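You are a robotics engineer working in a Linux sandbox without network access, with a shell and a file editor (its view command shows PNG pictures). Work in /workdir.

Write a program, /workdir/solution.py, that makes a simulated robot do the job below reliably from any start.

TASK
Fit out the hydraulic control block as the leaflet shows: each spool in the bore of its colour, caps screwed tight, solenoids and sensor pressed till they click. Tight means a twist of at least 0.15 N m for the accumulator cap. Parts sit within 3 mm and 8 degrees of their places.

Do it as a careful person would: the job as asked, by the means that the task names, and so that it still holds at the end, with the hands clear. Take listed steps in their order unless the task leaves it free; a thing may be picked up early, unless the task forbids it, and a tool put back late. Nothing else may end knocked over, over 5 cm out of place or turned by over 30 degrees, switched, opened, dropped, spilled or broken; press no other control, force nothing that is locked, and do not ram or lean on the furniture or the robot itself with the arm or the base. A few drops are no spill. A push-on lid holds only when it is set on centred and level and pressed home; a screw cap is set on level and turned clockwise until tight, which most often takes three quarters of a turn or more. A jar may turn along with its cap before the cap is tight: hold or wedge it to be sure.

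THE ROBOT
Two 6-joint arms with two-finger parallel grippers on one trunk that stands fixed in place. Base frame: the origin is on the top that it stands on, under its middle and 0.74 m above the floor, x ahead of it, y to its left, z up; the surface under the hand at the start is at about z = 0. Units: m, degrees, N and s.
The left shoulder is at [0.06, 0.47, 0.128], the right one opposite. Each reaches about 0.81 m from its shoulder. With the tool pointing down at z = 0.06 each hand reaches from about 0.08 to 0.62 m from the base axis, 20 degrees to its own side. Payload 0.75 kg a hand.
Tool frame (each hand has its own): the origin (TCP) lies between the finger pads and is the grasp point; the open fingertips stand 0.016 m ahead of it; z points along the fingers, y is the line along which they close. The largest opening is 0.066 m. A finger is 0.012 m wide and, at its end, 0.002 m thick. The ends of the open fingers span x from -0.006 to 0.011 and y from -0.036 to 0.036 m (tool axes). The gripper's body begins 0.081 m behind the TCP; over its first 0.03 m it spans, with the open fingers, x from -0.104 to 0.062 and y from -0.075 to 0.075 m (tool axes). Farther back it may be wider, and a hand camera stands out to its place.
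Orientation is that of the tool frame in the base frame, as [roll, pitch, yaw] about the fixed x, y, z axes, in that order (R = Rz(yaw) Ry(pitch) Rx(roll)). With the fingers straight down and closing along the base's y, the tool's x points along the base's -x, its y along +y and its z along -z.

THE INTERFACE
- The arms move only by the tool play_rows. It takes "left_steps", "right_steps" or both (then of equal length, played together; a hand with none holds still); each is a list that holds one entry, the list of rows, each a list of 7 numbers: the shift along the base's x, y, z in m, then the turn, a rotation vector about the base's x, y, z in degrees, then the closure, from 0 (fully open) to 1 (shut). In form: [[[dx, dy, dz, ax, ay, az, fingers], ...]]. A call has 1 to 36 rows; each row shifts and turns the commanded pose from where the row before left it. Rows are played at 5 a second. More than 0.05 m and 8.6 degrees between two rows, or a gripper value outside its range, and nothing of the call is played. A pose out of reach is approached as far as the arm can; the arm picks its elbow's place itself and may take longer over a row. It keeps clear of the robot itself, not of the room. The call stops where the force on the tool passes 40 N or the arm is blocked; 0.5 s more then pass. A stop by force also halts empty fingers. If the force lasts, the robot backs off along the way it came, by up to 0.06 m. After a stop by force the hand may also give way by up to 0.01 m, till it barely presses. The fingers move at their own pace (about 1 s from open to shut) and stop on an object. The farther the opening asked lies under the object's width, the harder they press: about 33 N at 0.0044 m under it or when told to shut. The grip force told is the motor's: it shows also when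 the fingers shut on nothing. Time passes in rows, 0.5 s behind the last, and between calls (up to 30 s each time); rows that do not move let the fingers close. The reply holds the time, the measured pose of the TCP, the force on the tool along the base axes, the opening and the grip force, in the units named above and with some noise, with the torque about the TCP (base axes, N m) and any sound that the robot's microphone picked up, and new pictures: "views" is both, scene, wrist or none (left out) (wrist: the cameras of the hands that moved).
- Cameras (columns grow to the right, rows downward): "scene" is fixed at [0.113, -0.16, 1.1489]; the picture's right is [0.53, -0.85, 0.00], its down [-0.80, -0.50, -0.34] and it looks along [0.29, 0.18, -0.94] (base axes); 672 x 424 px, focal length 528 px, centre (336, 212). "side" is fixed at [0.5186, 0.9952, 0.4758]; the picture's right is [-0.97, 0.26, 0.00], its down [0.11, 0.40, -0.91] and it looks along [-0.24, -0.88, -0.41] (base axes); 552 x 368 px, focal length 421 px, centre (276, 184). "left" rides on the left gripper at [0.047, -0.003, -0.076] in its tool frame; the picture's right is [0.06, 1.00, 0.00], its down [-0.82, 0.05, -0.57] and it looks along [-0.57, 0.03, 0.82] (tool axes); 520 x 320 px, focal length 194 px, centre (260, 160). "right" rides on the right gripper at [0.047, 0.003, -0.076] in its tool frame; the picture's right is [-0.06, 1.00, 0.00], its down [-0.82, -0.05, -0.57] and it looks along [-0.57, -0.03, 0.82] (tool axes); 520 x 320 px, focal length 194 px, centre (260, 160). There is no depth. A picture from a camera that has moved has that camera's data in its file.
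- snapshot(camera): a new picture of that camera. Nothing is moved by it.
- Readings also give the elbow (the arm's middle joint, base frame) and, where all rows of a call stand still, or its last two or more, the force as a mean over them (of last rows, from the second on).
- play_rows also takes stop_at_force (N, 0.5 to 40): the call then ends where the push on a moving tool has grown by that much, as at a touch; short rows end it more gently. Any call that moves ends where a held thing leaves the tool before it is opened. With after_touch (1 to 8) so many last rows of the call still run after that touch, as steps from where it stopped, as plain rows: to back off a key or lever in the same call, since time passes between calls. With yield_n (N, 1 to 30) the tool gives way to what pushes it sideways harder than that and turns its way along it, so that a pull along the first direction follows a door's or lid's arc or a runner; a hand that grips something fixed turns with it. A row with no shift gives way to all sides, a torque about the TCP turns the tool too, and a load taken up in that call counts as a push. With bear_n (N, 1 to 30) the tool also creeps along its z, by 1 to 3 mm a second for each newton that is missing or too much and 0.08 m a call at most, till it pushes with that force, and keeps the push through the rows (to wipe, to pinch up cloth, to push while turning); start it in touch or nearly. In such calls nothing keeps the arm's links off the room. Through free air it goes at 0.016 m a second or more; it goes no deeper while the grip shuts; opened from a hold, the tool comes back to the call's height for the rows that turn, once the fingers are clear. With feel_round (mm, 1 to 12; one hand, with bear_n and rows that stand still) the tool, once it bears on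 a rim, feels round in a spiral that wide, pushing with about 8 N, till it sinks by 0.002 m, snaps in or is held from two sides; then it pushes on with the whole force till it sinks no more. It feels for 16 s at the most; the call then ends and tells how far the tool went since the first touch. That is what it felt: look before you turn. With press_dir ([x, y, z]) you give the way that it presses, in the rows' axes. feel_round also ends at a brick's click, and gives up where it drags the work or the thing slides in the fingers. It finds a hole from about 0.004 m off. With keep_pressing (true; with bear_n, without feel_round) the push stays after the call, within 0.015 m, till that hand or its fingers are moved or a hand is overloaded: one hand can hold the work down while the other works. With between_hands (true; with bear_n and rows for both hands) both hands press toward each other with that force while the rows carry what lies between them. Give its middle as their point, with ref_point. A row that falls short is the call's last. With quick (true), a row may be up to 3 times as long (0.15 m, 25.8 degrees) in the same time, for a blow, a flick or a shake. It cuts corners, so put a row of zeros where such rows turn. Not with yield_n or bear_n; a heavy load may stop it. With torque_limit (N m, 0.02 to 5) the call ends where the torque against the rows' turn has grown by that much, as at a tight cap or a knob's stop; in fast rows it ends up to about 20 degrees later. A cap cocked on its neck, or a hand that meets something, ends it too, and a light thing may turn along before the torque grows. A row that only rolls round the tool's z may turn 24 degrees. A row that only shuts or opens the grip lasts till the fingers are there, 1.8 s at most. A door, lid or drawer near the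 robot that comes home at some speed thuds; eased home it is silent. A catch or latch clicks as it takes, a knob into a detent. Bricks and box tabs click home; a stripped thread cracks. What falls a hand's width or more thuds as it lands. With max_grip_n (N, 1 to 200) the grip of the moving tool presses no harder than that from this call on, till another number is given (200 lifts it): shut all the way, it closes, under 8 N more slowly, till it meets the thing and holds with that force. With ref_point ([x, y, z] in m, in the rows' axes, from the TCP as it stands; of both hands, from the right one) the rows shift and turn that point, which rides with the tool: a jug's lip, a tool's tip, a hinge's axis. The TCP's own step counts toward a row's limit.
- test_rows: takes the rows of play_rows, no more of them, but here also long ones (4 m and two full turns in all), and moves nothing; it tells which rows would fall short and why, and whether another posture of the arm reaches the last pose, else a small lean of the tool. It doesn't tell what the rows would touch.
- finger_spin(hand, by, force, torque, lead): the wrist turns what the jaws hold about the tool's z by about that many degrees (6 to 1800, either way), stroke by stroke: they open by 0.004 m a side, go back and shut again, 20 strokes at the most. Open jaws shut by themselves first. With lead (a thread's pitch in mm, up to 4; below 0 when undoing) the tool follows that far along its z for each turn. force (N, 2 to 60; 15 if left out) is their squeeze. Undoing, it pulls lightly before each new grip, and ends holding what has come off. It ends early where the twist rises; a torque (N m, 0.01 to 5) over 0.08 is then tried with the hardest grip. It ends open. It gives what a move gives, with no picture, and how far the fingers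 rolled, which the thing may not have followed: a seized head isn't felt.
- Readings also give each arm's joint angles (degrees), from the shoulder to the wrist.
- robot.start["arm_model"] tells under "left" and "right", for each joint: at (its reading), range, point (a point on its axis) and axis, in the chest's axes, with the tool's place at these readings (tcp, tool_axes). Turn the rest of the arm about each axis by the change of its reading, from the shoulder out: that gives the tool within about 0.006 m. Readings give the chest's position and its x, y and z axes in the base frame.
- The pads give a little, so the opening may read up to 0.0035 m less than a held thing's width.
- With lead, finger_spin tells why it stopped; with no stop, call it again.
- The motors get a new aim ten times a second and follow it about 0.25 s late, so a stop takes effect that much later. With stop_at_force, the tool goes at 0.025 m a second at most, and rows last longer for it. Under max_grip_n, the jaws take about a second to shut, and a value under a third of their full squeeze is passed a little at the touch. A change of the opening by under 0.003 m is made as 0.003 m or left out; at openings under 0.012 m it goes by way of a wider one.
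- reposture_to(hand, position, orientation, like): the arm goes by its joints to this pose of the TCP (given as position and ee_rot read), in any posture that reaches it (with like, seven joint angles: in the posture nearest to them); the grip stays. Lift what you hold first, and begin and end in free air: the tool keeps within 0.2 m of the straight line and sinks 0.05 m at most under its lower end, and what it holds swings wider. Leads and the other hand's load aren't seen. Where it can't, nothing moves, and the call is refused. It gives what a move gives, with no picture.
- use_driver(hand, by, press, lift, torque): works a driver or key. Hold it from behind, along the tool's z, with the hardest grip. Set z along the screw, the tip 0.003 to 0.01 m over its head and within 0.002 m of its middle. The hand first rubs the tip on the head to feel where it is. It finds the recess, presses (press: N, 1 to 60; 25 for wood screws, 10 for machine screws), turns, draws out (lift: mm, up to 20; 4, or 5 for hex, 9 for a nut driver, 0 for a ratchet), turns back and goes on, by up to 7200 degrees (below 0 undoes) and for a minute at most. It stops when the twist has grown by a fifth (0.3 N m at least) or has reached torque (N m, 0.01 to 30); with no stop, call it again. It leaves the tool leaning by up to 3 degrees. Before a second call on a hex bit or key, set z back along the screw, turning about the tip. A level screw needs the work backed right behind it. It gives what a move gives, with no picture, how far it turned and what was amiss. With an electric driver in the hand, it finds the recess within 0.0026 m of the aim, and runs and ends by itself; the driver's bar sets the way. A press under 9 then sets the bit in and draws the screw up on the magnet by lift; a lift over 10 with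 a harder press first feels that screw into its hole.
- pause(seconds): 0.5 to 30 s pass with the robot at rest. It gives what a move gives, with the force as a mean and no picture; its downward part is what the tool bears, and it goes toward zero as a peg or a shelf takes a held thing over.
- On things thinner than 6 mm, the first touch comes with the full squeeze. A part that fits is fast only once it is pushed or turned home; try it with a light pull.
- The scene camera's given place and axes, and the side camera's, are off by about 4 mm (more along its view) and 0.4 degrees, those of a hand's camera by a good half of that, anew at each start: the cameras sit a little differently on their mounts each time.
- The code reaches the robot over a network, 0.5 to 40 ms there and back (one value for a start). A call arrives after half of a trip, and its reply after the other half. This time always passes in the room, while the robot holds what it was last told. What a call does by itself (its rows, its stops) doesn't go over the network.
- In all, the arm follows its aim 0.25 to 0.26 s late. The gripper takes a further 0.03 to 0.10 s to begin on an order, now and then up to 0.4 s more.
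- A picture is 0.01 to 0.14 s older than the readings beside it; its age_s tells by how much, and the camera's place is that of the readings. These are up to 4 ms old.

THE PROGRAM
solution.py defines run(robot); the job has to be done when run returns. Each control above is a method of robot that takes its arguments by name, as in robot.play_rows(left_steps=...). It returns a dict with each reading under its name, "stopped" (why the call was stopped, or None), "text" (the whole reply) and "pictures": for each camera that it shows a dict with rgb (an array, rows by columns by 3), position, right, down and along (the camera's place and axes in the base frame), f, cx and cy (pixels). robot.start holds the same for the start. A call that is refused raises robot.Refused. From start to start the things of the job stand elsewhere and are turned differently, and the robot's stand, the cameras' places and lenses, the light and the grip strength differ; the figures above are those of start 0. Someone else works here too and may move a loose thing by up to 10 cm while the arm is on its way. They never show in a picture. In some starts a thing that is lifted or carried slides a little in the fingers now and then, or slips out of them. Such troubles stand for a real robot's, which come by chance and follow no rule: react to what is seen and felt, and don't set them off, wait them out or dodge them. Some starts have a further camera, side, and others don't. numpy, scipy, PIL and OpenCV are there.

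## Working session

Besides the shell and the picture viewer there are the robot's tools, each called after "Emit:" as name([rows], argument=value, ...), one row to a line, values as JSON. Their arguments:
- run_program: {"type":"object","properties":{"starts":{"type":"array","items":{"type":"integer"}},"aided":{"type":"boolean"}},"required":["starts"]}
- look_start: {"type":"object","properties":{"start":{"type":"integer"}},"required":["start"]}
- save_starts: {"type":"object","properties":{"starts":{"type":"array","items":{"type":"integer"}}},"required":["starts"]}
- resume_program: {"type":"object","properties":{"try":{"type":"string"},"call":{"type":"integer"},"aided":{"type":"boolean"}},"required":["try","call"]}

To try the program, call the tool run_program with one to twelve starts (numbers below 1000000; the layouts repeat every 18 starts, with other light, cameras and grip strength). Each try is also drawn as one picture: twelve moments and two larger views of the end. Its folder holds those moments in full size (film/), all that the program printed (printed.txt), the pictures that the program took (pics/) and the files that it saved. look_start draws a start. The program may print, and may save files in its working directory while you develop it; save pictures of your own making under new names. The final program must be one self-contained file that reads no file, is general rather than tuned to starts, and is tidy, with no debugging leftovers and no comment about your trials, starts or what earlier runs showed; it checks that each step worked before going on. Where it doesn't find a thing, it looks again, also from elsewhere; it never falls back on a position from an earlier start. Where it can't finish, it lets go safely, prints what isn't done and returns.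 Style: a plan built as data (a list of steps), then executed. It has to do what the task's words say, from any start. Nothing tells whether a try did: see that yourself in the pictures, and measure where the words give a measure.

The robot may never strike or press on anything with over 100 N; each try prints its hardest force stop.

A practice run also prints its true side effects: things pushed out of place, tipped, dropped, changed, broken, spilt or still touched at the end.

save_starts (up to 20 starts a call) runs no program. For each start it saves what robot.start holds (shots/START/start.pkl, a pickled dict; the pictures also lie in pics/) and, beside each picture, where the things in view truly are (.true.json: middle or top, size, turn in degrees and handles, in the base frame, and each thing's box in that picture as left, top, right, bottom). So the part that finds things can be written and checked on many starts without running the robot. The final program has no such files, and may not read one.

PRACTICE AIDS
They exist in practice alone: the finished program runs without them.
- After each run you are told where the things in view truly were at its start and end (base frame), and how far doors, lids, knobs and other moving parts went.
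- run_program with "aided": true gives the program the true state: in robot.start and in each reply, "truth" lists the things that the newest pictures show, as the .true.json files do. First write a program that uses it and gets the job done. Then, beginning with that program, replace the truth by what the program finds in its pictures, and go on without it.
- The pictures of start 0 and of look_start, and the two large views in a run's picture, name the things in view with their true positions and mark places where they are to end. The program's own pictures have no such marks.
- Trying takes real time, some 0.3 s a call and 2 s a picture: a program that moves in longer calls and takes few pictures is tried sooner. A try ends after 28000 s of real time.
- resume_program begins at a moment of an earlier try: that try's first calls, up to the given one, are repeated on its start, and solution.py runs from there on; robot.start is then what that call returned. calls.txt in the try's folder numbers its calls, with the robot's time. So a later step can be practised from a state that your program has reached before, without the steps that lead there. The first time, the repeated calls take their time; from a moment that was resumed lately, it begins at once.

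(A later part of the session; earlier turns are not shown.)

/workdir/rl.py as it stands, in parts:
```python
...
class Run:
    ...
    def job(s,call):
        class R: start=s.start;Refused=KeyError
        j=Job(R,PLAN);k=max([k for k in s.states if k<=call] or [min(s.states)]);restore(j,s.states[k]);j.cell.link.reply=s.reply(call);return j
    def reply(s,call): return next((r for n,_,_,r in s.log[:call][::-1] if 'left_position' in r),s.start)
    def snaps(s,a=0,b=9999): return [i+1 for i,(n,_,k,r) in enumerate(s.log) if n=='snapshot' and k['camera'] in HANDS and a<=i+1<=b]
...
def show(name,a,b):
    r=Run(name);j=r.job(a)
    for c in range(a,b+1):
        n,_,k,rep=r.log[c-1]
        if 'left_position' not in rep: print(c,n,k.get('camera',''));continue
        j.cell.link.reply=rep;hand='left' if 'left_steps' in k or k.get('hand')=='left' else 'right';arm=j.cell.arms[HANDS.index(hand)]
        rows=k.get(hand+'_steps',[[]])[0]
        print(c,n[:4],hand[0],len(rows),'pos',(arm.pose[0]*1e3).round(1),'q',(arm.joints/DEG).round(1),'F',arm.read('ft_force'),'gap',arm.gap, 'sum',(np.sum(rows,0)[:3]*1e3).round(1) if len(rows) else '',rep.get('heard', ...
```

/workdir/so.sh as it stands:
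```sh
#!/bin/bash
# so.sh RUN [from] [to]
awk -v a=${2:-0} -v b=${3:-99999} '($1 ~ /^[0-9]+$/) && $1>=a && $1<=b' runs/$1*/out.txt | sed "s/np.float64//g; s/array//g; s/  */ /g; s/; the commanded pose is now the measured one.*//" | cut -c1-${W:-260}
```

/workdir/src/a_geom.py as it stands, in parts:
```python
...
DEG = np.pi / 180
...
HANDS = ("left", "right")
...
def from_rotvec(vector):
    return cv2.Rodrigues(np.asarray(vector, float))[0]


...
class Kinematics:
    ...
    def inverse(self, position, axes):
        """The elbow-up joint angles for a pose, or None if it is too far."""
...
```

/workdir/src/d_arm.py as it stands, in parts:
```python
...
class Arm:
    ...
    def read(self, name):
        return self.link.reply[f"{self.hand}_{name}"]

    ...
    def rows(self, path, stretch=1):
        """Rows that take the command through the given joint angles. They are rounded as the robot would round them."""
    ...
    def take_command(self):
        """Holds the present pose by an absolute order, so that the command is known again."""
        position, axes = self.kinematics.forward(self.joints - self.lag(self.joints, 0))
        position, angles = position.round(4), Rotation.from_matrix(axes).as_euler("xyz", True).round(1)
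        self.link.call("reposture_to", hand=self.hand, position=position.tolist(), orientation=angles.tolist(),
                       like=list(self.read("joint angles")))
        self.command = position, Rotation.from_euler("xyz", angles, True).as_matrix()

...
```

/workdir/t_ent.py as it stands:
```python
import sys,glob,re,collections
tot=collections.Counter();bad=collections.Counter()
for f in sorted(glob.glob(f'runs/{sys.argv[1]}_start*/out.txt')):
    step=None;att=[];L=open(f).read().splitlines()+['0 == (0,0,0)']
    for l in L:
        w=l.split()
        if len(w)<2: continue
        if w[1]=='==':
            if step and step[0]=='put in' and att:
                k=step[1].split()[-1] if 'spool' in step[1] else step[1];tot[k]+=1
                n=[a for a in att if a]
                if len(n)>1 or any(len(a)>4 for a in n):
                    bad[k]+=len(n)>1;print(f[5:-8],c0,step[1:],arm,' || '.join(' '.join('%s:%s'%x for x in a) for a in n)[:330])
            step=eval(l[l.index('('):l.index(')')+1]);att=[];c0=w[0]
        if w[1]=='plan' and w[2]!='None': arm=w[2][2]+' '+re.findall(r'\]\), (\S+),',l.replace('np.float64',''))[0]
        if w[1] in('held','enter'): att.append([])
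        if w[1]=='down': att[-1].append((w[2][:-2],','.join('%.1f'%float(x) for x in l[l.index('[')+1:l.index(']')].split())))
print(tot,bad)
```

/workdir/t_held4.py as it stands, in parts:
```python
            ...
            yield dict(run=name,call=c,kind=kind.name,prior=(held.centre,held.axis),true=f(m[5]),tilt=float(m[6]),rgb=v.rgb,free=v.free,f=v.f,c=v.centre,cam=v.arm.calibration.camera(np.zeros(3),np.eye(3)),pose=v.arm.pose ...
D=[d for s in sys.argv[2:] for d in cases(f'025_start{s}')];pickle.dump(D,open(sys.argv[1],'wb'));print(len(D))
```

```bash
cd /workdir && python3 t_ent.py 025 | cut -c1-300 | grep -v start25 | grep "||\|Counter"; echo; W=210 ./so.sh 025_start18 335 372; echo; W=210 ./so.sh 025_start24 850 927 | grep -v "down"
```

```text
025_start18 453 ('valve spring', 'green') l -10.0 5:0.7,-0.7,-0.1 5:0.3,-1.0,-0.4 5:-0.4,-1.2,-0.8 || 5:-0.5,-0.4,-2.8 5:-0.6,-0.3,-7.3 9:-0.8,0.0,-9.6
025_start18 610 ('gold spool', 'gold') r -10.0 5:-0.2,0.2,0.6 5:-0.5,0.5,-1.0 5:-1.1,0.3,-1.9 || 5:1.4,1.1,2.2 5:1.5,2.0,-0.2 5:1.9,2.4,-0.3 || 5:0.7,0.2,-0.5 5:-0.1,-0.0,-1.2 5:-1.0,-0.5,-4.7 11:-1.2,-0.6,-7.3 11:-0.9,-0.5,-6.0 11:-1.3,-0.5,-11.8
025_start18 744 ('solenoid', 'blue') l -45.0 7:0.5,-0.4,0.6 7:-0.0,-0.9,-0.1 7:-0.1,-0.9,-0.2 || 7:0.5,-1.0,-1.3 7:0.6,-1.1,-1.3 7:0.6,-1.1,-1.3 || 7:1.2,-0.4,-0.6 7:0.8,-0.7,-1.3 7:0.6,-0.9,-1.4 || 7:-0.3,-0.1,-6.1
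025_start18 902 ('sensor', 'sensor') l -38.0 5:0.6,-0.9,-1.9 5:1.1,-0.2,-2.5 5:1.1,-0.2,-2.5 || 5:1.4,-0.2,-2.7 5:1.1,-0.3,-4.1 13:0.9,0.3,-10.9 13:1.1,-0.1,-11.8
025_start19 495 ('red spool', 'red') r -30.0 5:-0.0,0.2,-0.1 5:0.0,-0.3,-2.6 5:-0.1,0.2,-2.7 || 5:0.1,0.6,-1.4 5:0.0,-0.2,-2.9 5:-0.2,-0.2,-5.4 11:-0.3,-0.2,-7.3 11:-0.4,-0.2,-10.4
025_start20 592 ('red spool', 'red') l -20.0 5:1.0,-0.1,-1.6 5:1.0,-0.2,-2.1 5:0.8,0.1,-2.3 || 5:-0.3,0.5,-1.2 5:0.1,0.2,-2.4 5:-0.0,-0.1,-3.0 || 5:-0.1,-1.4,-2.1 5:0.1,-1.3,-2.4 5:0.1,-1.2,-2.5 || 5:2.2,0.1,-1.6 5:2.4,-0.3,-1.5 5:2.8,-0.7,-1.6 || 5:0.2,1.2,-0.7 5:-0.2,0.7,-8.0 11:-0.3,0.8,-10.8
025_start21 838 ('solenoid', 'gold') l -45.0 7:0.2,-0.4,-3.3 7:0.1,-0.3,-3.5 7:-0.3,-0.2,-3.9 || 7:-0.8,0.3,-8.7
025_start22 663 ('blue spool', 'blue') l -20.0 5:-0.1,-0.6,4.8 5:-0.2,-0.9,0.7 5:-0.1,-1.2,3.6 || 5:-0.2,1.0,-1.0 5:-0.3,1.3,-1.0 5:-1.4,0.1,-3.0 || 5:1.1,-1.2,-0.7 5:1.7,-1.4,-0.7 5:2.1,-1.9,-0.8 || 5:-0.9,0.5,-1.9 5:-1.6,0.5,0.6 5:-2.1,0.7,-5.7 11:-2.0,1.0,-7.6 11:-2.0,1.0,-9.0 11:-2.1,1.0,-11.3
025_start23 486 ('red spool', 'red') l -20.0 5:0.9,-0.2,-0.6 5:0.7,-0.4,-0.6 5:0.7,-0.6,-0.6 || 5:-0.7,-0.1,-6.2 11:-0.9,0.0,-10.8
025_start24 776 ('solenoid', 'gold') r -38.0 7:0.4,0.4,-2.4 7:0.2,0.5,-2.5 7:0.2,0.4,-2.6 || 7:-0.4,0.1,-6.4
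025_start26 533 ('red spool', 'red') r -20.0 5:0.9,-0.1,-0.7 5:0.0,-0.0,-2.0 5:-0.2,-0.2,-2.3 || 5:0.2,-0.5,-3.8 11:-0.5,-0.6,-4.2 11:-1.0,-1.6,-12.3
025_start26 641 ('gold spool', 'gold') r -45.0 5:0.7,-0.1,-1.2 5:0.6,0.2,-1.2 5:0.6,0.4,-1.2 || 5:0.4,0.7,-1.9 5:0.0,0.7,-2.2 5:-0.6,0.3,-3.1 || 5:-0.9,0.0,-3.1 5:-0.9,0.0,-3.2 5:-1.3,-0.8,-8.0 11:-1.2,-0.6,-10.6
025_start26 685 ('solenoid', 'red') r -45.0 7:0.4,0.4,-2.0 7:0.2,0.4,-2.3 7:-0.1,0.4,-2.4 || 7:0.0,-0.2,-4.0 7:-1.1,-0.3,-5.0 7:-1.4,0.0,-5.2
025_start26 748 ('solenoid', 'green') r -45.0 7:1.9,-1.3,-1.8 7:1.8,-1.3,-1.9 7:1.3,-1.6,-2.2 || 7:0.8,-0.1,-1.2 7:0.8,-0.3,-1.3 7:1.0,-0.3,-1.4 || 7:-0.4,1.0,-0.7 7:-0.2,1.0,-0.8 7:-0.1,1.3,-0.8 || 7:1.8,-2.2,-2.9 7:1.2,-2.6,-7.0
025_start35 354 ('valve spring', 'red') l -10.0 5:0.6,-0.7,0.6 5:0.2,-0.5,-0.6 5:-0.1,-0.5,-0.7 || 5:-0.1,-0.5,-1.1 5:-0.6,0.2,-5.2 10:-0.2,-0.2,-6.7 10:-0.4,-0.5,-9.6
025_start35 809 ('sensor', 'sensor') r -45.0 5:-0.9,1.3,-0.6 5:-0.8,1.3,-2.5 5:-0.9,1.3,-2.7 || 5:-0.3,0.1,-0.6 5:-0.9,0.9,-1.5 5:-1.0,1.0,-1.6 || 5:1.9,-0.3,0.9 5:2.2,0.0,1.0 5:2.5,0.0,0.9 || 5:-1.1,1.0,-1.6 5:-1.2,0.8,-1.8 5:-1.7,0.7,-7.7 13:-0.8,0.3,-10.2 13:-0.8,0.3,-10.1 13:-0.4,0.3,-10.4 || 5:
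Counter({'spool': 45, 'valve spring': 44, 'solenoid': 44, 'accumulator spring': 24, 'piston': 24, 'cap': 23, 'sensor': 11, 'strainer': 10}) Counter({'spool': 7, 'solenoid': 5, 'valve spring': 2, 'sensor': 2, 'piston': 1, 'strainer': 0})

 336 truth [('accumulator piston', [1.3, 1.7, -16.0], 0), ('accumulator spring', [0.3, 1.7, -35.0], 0)]
 336 == ('put in', 'cap', 'right accumulator') t617 real891
 336 plan ('right', 'cap', ([ 521., -221., 9.]), -10.0, (0.8), None)
 341 found cap [ 520. -221. 10.] z1.00 s0.73
 341 plan ('right', 'cap', ([ 520., -221., 10.]), -10.0, (0.8), None)
 345 grip: polish [0.14 0.04 0. ] miss [ 0.42 -0.25 0.01]
 349 held [ 1.97 0. 17.37] -10.2 -> [ 1.44 -0.27 18.45] -11.1 
 349 enter 0.0 0.0
 355 ! play_rows {'stopped': 'stopped in row 9 (right hand): the force on the tool passed its limit at 40 N (the readings are from after the stop)
 355 TROUBLE the right arm was stopped in row 9 (right hand): the force on the tool passed its limit at 40 N (the readings are from after the stop)
 359 held [ 1.97 0. 17.37] -10.2 -> [ 1.58 -0.27 18.96] -11.1 
 362 == ('put in', 'cap', 'right accumulator') t680 real958
 362 plan ('right', 'cap', ([240., -60., 10.]), -20.0, (0.8), None)
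 367 found cap [241. -60. 10.] z1.00 s0.73
 367 plan ('right', 'cap', ([241., -60., 10.]), -20.0, (0.8), None)
 371 grip: polish [-0.04 0.21 -0.23] miss [ 0.82 -0.28 1.72]
 372 miss [0.29 0.89 1.16]

 851 truth True [('oil strainer', [1.4, 3.0, -4.0], 0)]
 857 press 8 left -0.0 [-0.41 0.75 -0.44] [-2.4, 2.8, 5.5]
 858 == ('put in', 'sensor', 'sensor') t1883 real2507
 858 plan ('right', 'sensor', ([ 475., -202., 10.]), -60.0, (7.8), None)
 864 found sensor [ 475. -202. 9.] z0.01 s0.84
 864 plan ('right', 'sensor', ([ 475., -202., 9.]), -60.0, (7.2), None)
 868 grip: polish [ 0.01 -0.45 -0.92] miss [ 0.3 -0.42 0.31]
 870 TROUBLE the sensor didn't go into its bore
 875 held [-2.43 -0. 16.93] -64.4 -> [-2.87 -0.12 17.61] -63.5 
 879 == ('put in', 'sensor', 'sensor') t1932 real2578
 879 plan ('right', 'sensor', ([ 520., -200., 10.]), 90.0, (7.9), ([ 0.22, -0.14, 0.01]))
 884 found sensor [ 521. -193. 9.] z-0.00 s0.83
 884 plan ('right', 'sensor', ([ 521., -193., 9.]), 90.0, (7.9), ([ 0.22, -0.14, 0.01]))
 888 grip: polish [-0.47 -0.08 -0.33] miss [ 0.59 -0.95 0.76]
 892 held [ 9.27 0. 13.83] 92.9 -> [ 9.17 -0.23 15.31] 92.9 
 895 plan ('right', 'sensor', ([ 220., -140., 10.]), -45.0, (3.8), None)
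 900 found sensor [ 220. -138. 9.] z-0.01 s0.83
 900 plan ('right', 'sensor', ([ 220., -138., 9.]), -45.0, (4.5), None)
 905 grip: polish [-0.16 -0.28 -0.03] miss [ 0.84 -0.26 -1.23]
 910 held [-3.1 -0. 17.32] -47.3 -> [-3.2 -0.23 17.95] -47.3 
 910 enter 0.0 0.0
 918 truth True []
 918 == ('press home', 'sensor', 'sensor') t2040 real2757
 925 ! play_rows {'heard': 'snap'}
 925 press 10 right -0.0 [-0.22 0.64 -0.36] [-2.6, -2.0, 5.2]
 927 DONE real2789
```

```bash
cd /workdir && W=210 ./so.sh 025_start35 222 262; echo;  W=210 ./so.sh 025_start35 538 566; echo; W=210 ./so.sh 025_start32 744 792; echo; grep -h "rolled to\|twist" runs/025_start{19,20,21,22,24,26}/out.txt | sed 's/  */ /g; s/\[[^]]*\] 0.02..//' | tr '\n' ' ' | cut -c1-2500
```

```text
 227 truth True [('accumulator spring', [0.5, -2.9, -35.0], 0), ('accumulator piston', [1.5, -1.9, -16.0], 0)]
 227 == ('put in', 'cap', 'left accumulator') t456 real644
 227 plan ('left', 'cap', ([170., -38., 10.]), -20.0, (0.4), None)
 233 found cap [170. -38. 10.] z1.00 s0.76
 233 plan ('left', 'cap', ([170., -38., 10.]), -20.0, (0.3), None)
 237 grip: polish [0.1 0.03 0.08] miss [-0.21 -1.72 5.39]
 237 NO HOLD 0.0428
 238 plan ('left', 'cap', ([ 160., -124., 10.]), -20.0, (0.8), None)
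 243 found cap [ 160. -125. 9.] z1.00 s0.70
 243 plan ('left', 'cap', ([ 160., -125., 9.]), -20.0, (0.8), None)
 247 grip: polish [0.23 1.11 0.6 ] miss [ 0.8 0.82 -3.91]
 248 miss [ 0.42 -1.51 1.53]
 252 held [ 0.26 0. 17.88] -20.2 -> [ 0.72 0.27 17.44] -20.2 
 252 enter 0.0 0.0
 255 down 2.0 [ 0.3 0.06 -1.64]
 259 truth True [('accumulator spring', [1.8, -0.9, -35.0], 0), ('accumulator piston', [1.8, -1.9, -16.0], 0)]
 259 == ('screw tight', 'cap', 'left accumulator') t536 real726
 262 stroke [ 0.26 1.27 -1.48] 0.0286

 541 truth True [('valve spring', [-0.3, -2.0, -53.0], 0), ('green spool', [0.7, -2.0, -26.0], 0)]
 541 == ('put in', 'blue spool', 'blue') t1248 real1534
 541 plan ('left', 'blue spool', ([554., 67., 17.]), -20.0, (3.5), None)
 546 found blue spool [553. 68. 17.] z1.00 s0.87
 546 plan ('left', 'blue spool', ([553., 68., 17.]), -20.0, (3.5), None)
 550 grip: polish [ 0. 0.61 -0.73] miss [-0.23 -1.8 5.16]
 550 NO HOLD 0.0279
 551 plan ('left', 'blue spool', ([553., 68., 17.]), -30.0, (3.7), None)
 556 found blue spool [553. 68. 17.] z1.00 s0.87
 556 plan ('left', 'blue spool', ([553., 68., 17.]), -30.0, (3.7), None)
 560 grip: polish [-0.5 0.08 -0.68] miss [-0.72 -0.07 -1.66]
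 561 miss [-0.98 0.21 0.08]

 746 grip: polish [-0.04 -0.11 -0.33] miss [-0.72 1.19 0.07]
 751 held [ 0.63 0. 16.44] -20.3 -> [ 2.31 -0.07 16.85] -19.7 true [ 1.36 0.42 15.85] tilt 1 (mine 1)
 751 enter 0.0 0.0
 757 down 5.0 [-0.48 1.56 -0.08]
 758 down 5.0 [-2.62 1.78 -2.98]
 759 down 5.0 [-2.39 1.32 -5.59]
 760 down 11.0 [-2.36 1.5 -7.8 ]
 761 down 11.0 [-2.74 1.82 -9.61]
 763 STUCK 0.0143
 764 doubted
 767 held [ 0.63 0. 16.44] -20.3 -> [ 1.41 0.23 16.61] -13.7 true [ 0.39 -0.87 17.31] tilt 12 (mine 13)
 767 TROUBLE the blue spool didn't go into its bore
 769 held [ 1.41 0.23 16.61] -13.7 -> [ 1.32 0.23 17.24] -13.7 true [-0.58 -0.31 17.6 ] tilt 0 (mine 0)
 772 == ('put in', 'blue spool', 'blue') t1425 real1863
 772 plan ('left', 'blue spool', ([320., 460., 17.]), -20.0, (3.8), None)
 777 found blue spool [320. 461. 17.] z1.00 s0.90
 777 plan ('left', 'blue spool', ([320., 461., 17.]), -20.0, (3.8), None)
 781 grip: polish [ 0.09 -0.24 -0.11] miss [ 0.3 0.9 -0.21]
 786 held [ 2.22 -0. 16.56] -19.3 -> [-1.21 0.27 18.43] -23.5 true [ 2.75 1.26 15.87] tilt 1 (mine 4)
 786 doubted
 789 held [ 2.22 -0. 16.56] -19.3 -> [ 2. 0.27 16.23] -19.0 true [ 1.02 -0.89 17.11] tilt 18 (mine 18)
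 792 held [ 2. 0.27 16.23] -19.0 -> [ 2.33 0.16 15.72] -18.4 true [ 2.37 1.27 15.61] tilt 1 (mine 0)
 792 enter 0.0 0.0

 286 rolled to 132  0.051509135822821815  292 rolled to 132  0.033186722572404466  298 rolled to 132 0.09253020569912077  304 rolled to 132  0.05745856621626272  310 rolled to -57  0.2980040610852678  319 twist [0.17 0.19 0.3 0.32]  346 rolled to 132  0.004415472160659965  352 rolled to 132  0.09383153618406391  358 rolled to 132 0.051465824105487515  364 rolled to 132 0.08357479002101685  370 rolled to -115  0.26058580374596946  377 twist [0.24 0.24]  274 rolled to 132  0.07149317529349723  280 rolled to 132  0.017397682225308197  286 rolled to 132  0.03946029924301828  292 rolled to 132  0.09840134831549426  298 rolled to -56  0.27879601282381233  305 twist [0.28 0.31]  442 rolled to 132  0.02237170186773972  448 rolled to 132  0.021780157057057426  454 rolled to 132  0.04137971255765673  460 rolled to 132  0.022425850944167096  466 rolled to -57  0.27803938313272286  473 twist [0.33 0.26]  317 rolled to 132  0.03956878401155516  323 rolled to 132  0.009900287388598496  329 rolled to 132  0.05928209466640461  335 rolled to 132  0.12070247459011642  341 rolled to -120  0.2384433602097538  348 twist [0.33 0.23]  379 rolled to 132  0.03270014820041727  385 rolled to 132  0.019246335376041507  391 rolled to 132  0.01988191741800609  397 rolled to 132  0.08860509193396551  403 rolled to -93  0.20166026869304537  411 twist [0.19 0.27 0.22]  264 rolled to 132  0.017792550956133055  270 rolled to 132  0.07671404794686074  276 rolled to 132  0.0732857600698359  282 rolled to 132  0.01930107897511938  288 rolled to 132  0.0516918258362581  294 rolled to -53  0.26357438181559667  301 twist [0.29 0.31]  330 rolled to 132  0.059348345642027775  336 rolled to 132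  0.0402270123289826  342 rolled to 132  0.09085408605729393  348 rolled to 132  0.12104803715997102  354 rolled to -115  0.27845096694163796  361 twist [0.33 0.36]  268 rolled to 132  0.02181404110494363  274 rolled to 132  0.05431378851061441  280 rolled to 132  0.033882135071970854  286 rolled to 132  0.06974212352435159  292 rolled to -116  0.21925379467391165  299 twist [0.24 0.31]  358 rolled to 132  0.06920783861274404  364 rolled to 132  0.016849811806546194  370 rolled to 132  0.03628102093209985  376 rolled to 132  0.09160152209035057  382 rolled to -117  0.248479389042564  389 twist [0.29 0.24]  284 rolled to 132  0.058788069193119775  290 rolled to 132  0.0808636451321008  296 rolled to 132  0.06853470892898511  302 rolled to 132  0.15321775230924753  315 twist [0.13 0.11 0.17 0.21 0.17 0.09 0.18 0
```

```bash
cd /workdir && for s in 18 23 26 30 32 35; do echo "-- $s"; grep -h "rolled to\|twist\|== ('screw" runs/025_start$s/out.txt | sed 's/  */ /g; s/\[[^]]*\] 0.02[0-9]* \(0....\)[0-9e-]*/\1/; s/ *[0-9]* rolled to//; s/ *[0-9]* == .*/\n/' | tr '\n' ';' | cut -c1-900; echo; done; cat runs/025_start26/printed.txt | tail -3; python3 - <<'EOF'
exec(open('rl.py').read())
show('025_start18',346,357)
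EOF
```

```text
-- 18
;; 132 0.012; 132 0.029; 132 0.026; 132 0.039; -58 0.306; 333 twist [0.21 0.26];;; 132 0.042; 132 0.057; 132 0.067; 132 0.076; 132 0.136; -120 0.170; 423 twist [0.24 0.29];

-- 23
;; 132 0.070; 132 0.036; 132 0.036; 132 0.089; -117 0.289; 273 twist [0.31 0.33];;; 132 0.056; 132 0.021; 132 0.006; 132 0.132; -119 0.319; 332 twist [0.29 0.31];

-- 26
;; 132 0.058; 132 0.080; 132 0.068; 132 0.153; 315 twist [0.13 0.11 0.17 0.21 0.17 0.09 0.18 0.24]; 321 twist [0.26 0.26];;; 132 0.096; 132 0.044; 132 0.093; 132 0.055; -62 0.258; 399 twist [0.3 0.29];

-- 30
;; 132 0.064; 132 0.041; 132 0.039; 132 0.080; -53 0.221; 319 twist [0.15 0.1 0.22 0.28];;; 132 0.115; 132 0.063; 132 0.068; 132 0.104; -58 0.208; 378 twist [0.26 0.34];

-- 32
;; 132 0.069; 132 0.036; 132 0.040; 132 0.057; -60 0.204; 338 twist [0.25 0.17 0.06 0.12 0.13 0.23];;; 132 0.044; 132 0.009; 132 0.035; 132 0.104; -114 0.264; 428 twist [0.3 0.26];

-- 35
;; 132 0.066; 132 0.050; 132 0.036; 132 0.087; -62 0.235; 294 twist [0.27 0.29];;; 132 0.065; 132 0.041; 132 0.094; 132 0.089; -118 0.252; 351 twist [0.3 0.31];

DONE
346 play r 2 pos [ 524.3 -217.4   26.8] q [ 28.3  49.3  50.9   0.7  89.8 -17.9] F [-2.6, -0.9, 0.2] gap 0.0286 sum [0. 0. 0.] 
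347 play r 9 pos [ 524.4 -217.4   54.5] q [ 28.3  48.3  47.4   0.7  94.5 -18. ] F [1.6, 1.2, -1.7] gap 0.0286 sum [-1.1 -0.7 30. ] 
348 play r 24 pos [350.2 -22.8 133.1] q [ 58.8  43.2  41.8  -4.6 100.1 -58.7] F [-4.8, -8.6, -3.8] gap 0.0286 sum [-177.3  192.2   73. ] 
349 snapshot right
350 play r 7 pos [348.5 -21.7 110.6] q [ 59.   42.3  47.8  -4.5  94.6 -57.7] F [-2.5, -4.2, -3.7] gap 0.0286 sum [  0.5   1.2 -16. ] 
351 play r 3 pos [349.9 -21.8 112.6] q [ 59.   42.2  47.5  -4.9  94.7 -57.7] F [-4.9, -8.0, -4.0] gap 0.0286 sum [-0.1  0.1 -4.2] 
352 play r 4 pos [349.9 -22.  113.8] q [ 59.   42.2  47.4  -4.9  94.9 -57.7] F [-3.7, -7.9, -3.4] gap 0.0286 sum [0.2 0.  1.8] 
353 play r 4 pos [350.  -21.6 116.5] q [ 59.   42.2  46.9  -4.9  95.2 -57.7] F [-5.1, -9.5, -3.6] gap 0.0286 sum [0.  0.  1.2] 
354 play r 4 pos [350.2 -21.  121.5] q [ 59.   42.2  45.8  -4.8  96.1 -57.7] F [-6.0, -9.3, -4.0] gap 0.0286 sum [ 0.1 -0.   2.7] 
355 play r 11 pos [349.7 -21.2 100.8] q [ 59.2  44.7  45.4  -5.2  96.4 -57.8] F [4.0, 7.4, 6.6] gap 0.0286 sum [  0.9   0.4 -15.5] 
356 play r 4 pos [350.5 -20.4 135.5] q [ 58.9  44.8  38.4  -4.9 102.4 -58.1] F [-6.9, -10.8, -4.9] gap 0.0286 sum [ 0.  0. 30.] 
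357 repo r 0 pos [350.6 -20.4 137. ] q [ 58.9  44.9  38.   -4.9 102.7 -58.2] F [-3.6, -4.6, -2.7] gap 0.0286 sum  
```

```bash
cd /workdir && cat > t_roll.py <<'EOF'
exec(open('rl.py').read())
for s in sys.argv[1:]:
    r=Run(f'025_start{s}');j=r.job(300);cmd={h:None for h in HANDS};L=open(r.dir+'/out.txt').read().splitlines();o=[]
    steps=[(int(l.split()[0]),l) for l in L if len(l.split())>1 and l.split()[1]=='=='];spans=[(a[0],b[0]) for a,b in zip(steps,steps[1:]) if 'screw' in a[1]]
    for c,(n,_,k,rep) in enumerate(r.log,1):
        if n=='reposture_to': cmd[k['hand']]=(np.array(k['position']),Rotation.from_euler('xyz',k['orientation'],True).as_matrix())
        if n!='play_rows': continue
        h='left' if 'left_steps' in k else 'right';rows=np.array(k[h+'_steps'][0])
        if cmd[h] is not None:
            p,R=cmd[h]
            for w in rows: p,R=p+w[:3],from_rotvec(w[3:6]*DEG)@R
            cmd[h]=p,R
        if rep['stopped']: cmd[h]=None
        if any(a<c<=b for a,b in spans) and rows[0,6]==1 and np.abs(rows[:,3:6]).sum()>1:
            j.cell.link.reply=rep;arm=j.cell.arms[HANDS.index(h)]
            lag=(arm.kinematics.inverse(*cmd[h])-arm.joints)[5]*arm.kinematics.signs[5]/DEG if cmd[h] else np.nan
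            o.append(('|' if len(rows)>20 else '')+'%.2f/%.1f'%(arm.twist,lag))
    print(s,' '.join(o))
EOF
python3 t_roll.py 18 19 20 21 22 23 24 26 30 32 35
```

```text
18 |0.01/0.4 |0.03/0.3 |0.03/0.6 |0.04/0.4 |0.31/nan 0.21/0.9 0.26/1.3 |0.04/0.2 |0.06/0.5 |0.07/0.6 |0.08/0.6 |0.14/0.7 |0.17/nan 0.24/1.2 0.29/1.2
19 |0.05/0.4 |0.03/0.4 |0.09/0.6 |0.06/0.5 |0.30/nan 0.17/0.9 0.19/1.1 0.30/1.2 0.32/1.2 |0.00/0.7 |0.09/0.7 |0.05/0.8 |0.08/0.6 |0.26/nan 0.24/1.1 0.24/1.1
20 |0.07/0.4 |0.02/0.4 |0.04/0.3 |0.10/0.6 |0.28/nan 0.28/1.1 0.31/1.3 |0.02/0.3 |0.02/0.2 |0.04/0.3 |0.02/0.3 |0.28/nan 0.33/1.6 0.26/1.0
21 |0.04/0.4 |0.01/0.3 |0.06/0.4 |0.12/0.8 |0.24/nan 0.33/1.4 0.23/1.2 |0.03/0.4 |0.02/0.5 |0.02/0.8 |0.09/0.6 |0.20/nan 0.19/1.1 0.27/0.9 0.22/0.9
22 |0.02/0.3 |0.08/0.6 |0.07/0.8 |0.02/0.7 |0.05/0.8 |0.26/nan 0.29/1.3 0.31/1.3 |0.06/1.0 |0.04/0.7 |0.09/0.9 |0.12/1.0 |0.28/nan 0.33/1.5 0.36/1.2
23 |0.07/0.9 |0.04/0.4 |0.04/0.4 |0.09/0.8 |0.29/nan 0.31/1.3 0.33/1.2 |0.06/0.4 |0.02/0.3 |0.01/0.6 |0.13/0.6 |0.32/nan 0.29/1.2 0.31/1.3
24 |0.02/0.6 |0.05/0.7 |0.03/0.7 |0.07/0.4 |0.22/nan 0.24/1.1 0.31/1.0 |0.07/0.3 |0.02/0.3 |0.04/0.3 |0.09/0.9 |0.25/nan 0.29/1.2 0.24/1.2
26 |0.06/0.6 |0.08/0.6 |0.07/0.4 |0.15/0.3 0.13/0.5 0.11/0.6 0.17/0.8 0.21/0.9 0.17/0.6 0.09/0.5 0.18/0.8 0.24/1.0 0.26/1.2 0.26/1.1 |0.10/0.5 |0.04/0.5 |0.09/0.5 |0.06/0.4 |0.26/nan 0.30/1.2 0.29/1.4
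30 |0.06/0.5 |0.04/0.4 |0.04/0.6 |0.08/0.7 |0.22/nan 0.15/0.9 0.10/0.7 0.22/1.0 0.28/1.0 |0.12/0.2 |0.06/0.4 |0.07/0.5 |0.10/0.7 |0.21/nan 0.26/1.2 0.34/1.5
32 |0.07/0.6 |0.04/0.6 |0.04/0.5 |0.06/0.6 |0.20/nan 0.25/1.1 0.17/0.6 0.06/0.3 0.12/0.3 0.13/0.5 0.23/1.1 |0.04/0.4 |0.01/0.2 |0.04/0.6 |0.10/0.8 |0.26/nan 0.30/1.3 0.26/1.0
35 |0.07/0.3 |0.05/0.4 |0.04/0.7 |0.09/0.4 |0.24/nan 0.27/1.1 0.29/1.3 |0.07/0.7 |0.04/0.6 |0.09/0.5 |0.09/0.8 |0.25/nan 0.30/1.4 0.31/1.3
```

```bash
cd /workdir && ls && wc -l src/*.py
```

```text
base0.py
build.py
cal0.py
cams003.pkl
dev.py
dev_base.py
e10.py
e11.py
e12.py
e13.py
e6.py
e8.py
e9.py
e_tmp.py
ed.py
exp_base.py
fit1.py
fit2.py
fit3.py
hull.npy
kin.py
lib.py
lint.py
mech.py
mont.py
o1.txt
o2.txt
par.sh
pics
rect.py
rl.py
runs
sfm.py
shots
so.sh
solution.py
src
start0
t1.py
t2.py
t_a.py
t_b.py
t_base.py
t_block.py
t_c.py
t_cal.py
t_clear.py
t_col.py
t_dbg.py
t_ent.py
t_find.py
t_find2.py
t_fr.py
t_fric.py
t_furn.py
t_held.py
t_held2.py
t_held3.py
t_held4.py
t_held5.py
t_held6.py
t_lag.py
t_lag2.py
t_map.py
t_model.py
t_plan.py
t_plan0.py
t_plan2.py
t_recal.py
t_roll.py
t_set.py
t_shape.py
t_tab.py
t_top.py
t_way.py
util.py
v
x1.py
x2.py
x3.py
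   145 src/a_geom.py
   122 src/b_block.py
   125 src/c_calib.py
   100 src/c_space.py
   268 src/d_arm.py
   145 src/e_parts.py
    65 src/f_colour.py
    79 src/g_bench.py
   328 src/h_find.py
   198 src/i_plan.py
   215 src/j_cell.py
   417 src/k_job.py
  2207 total
```

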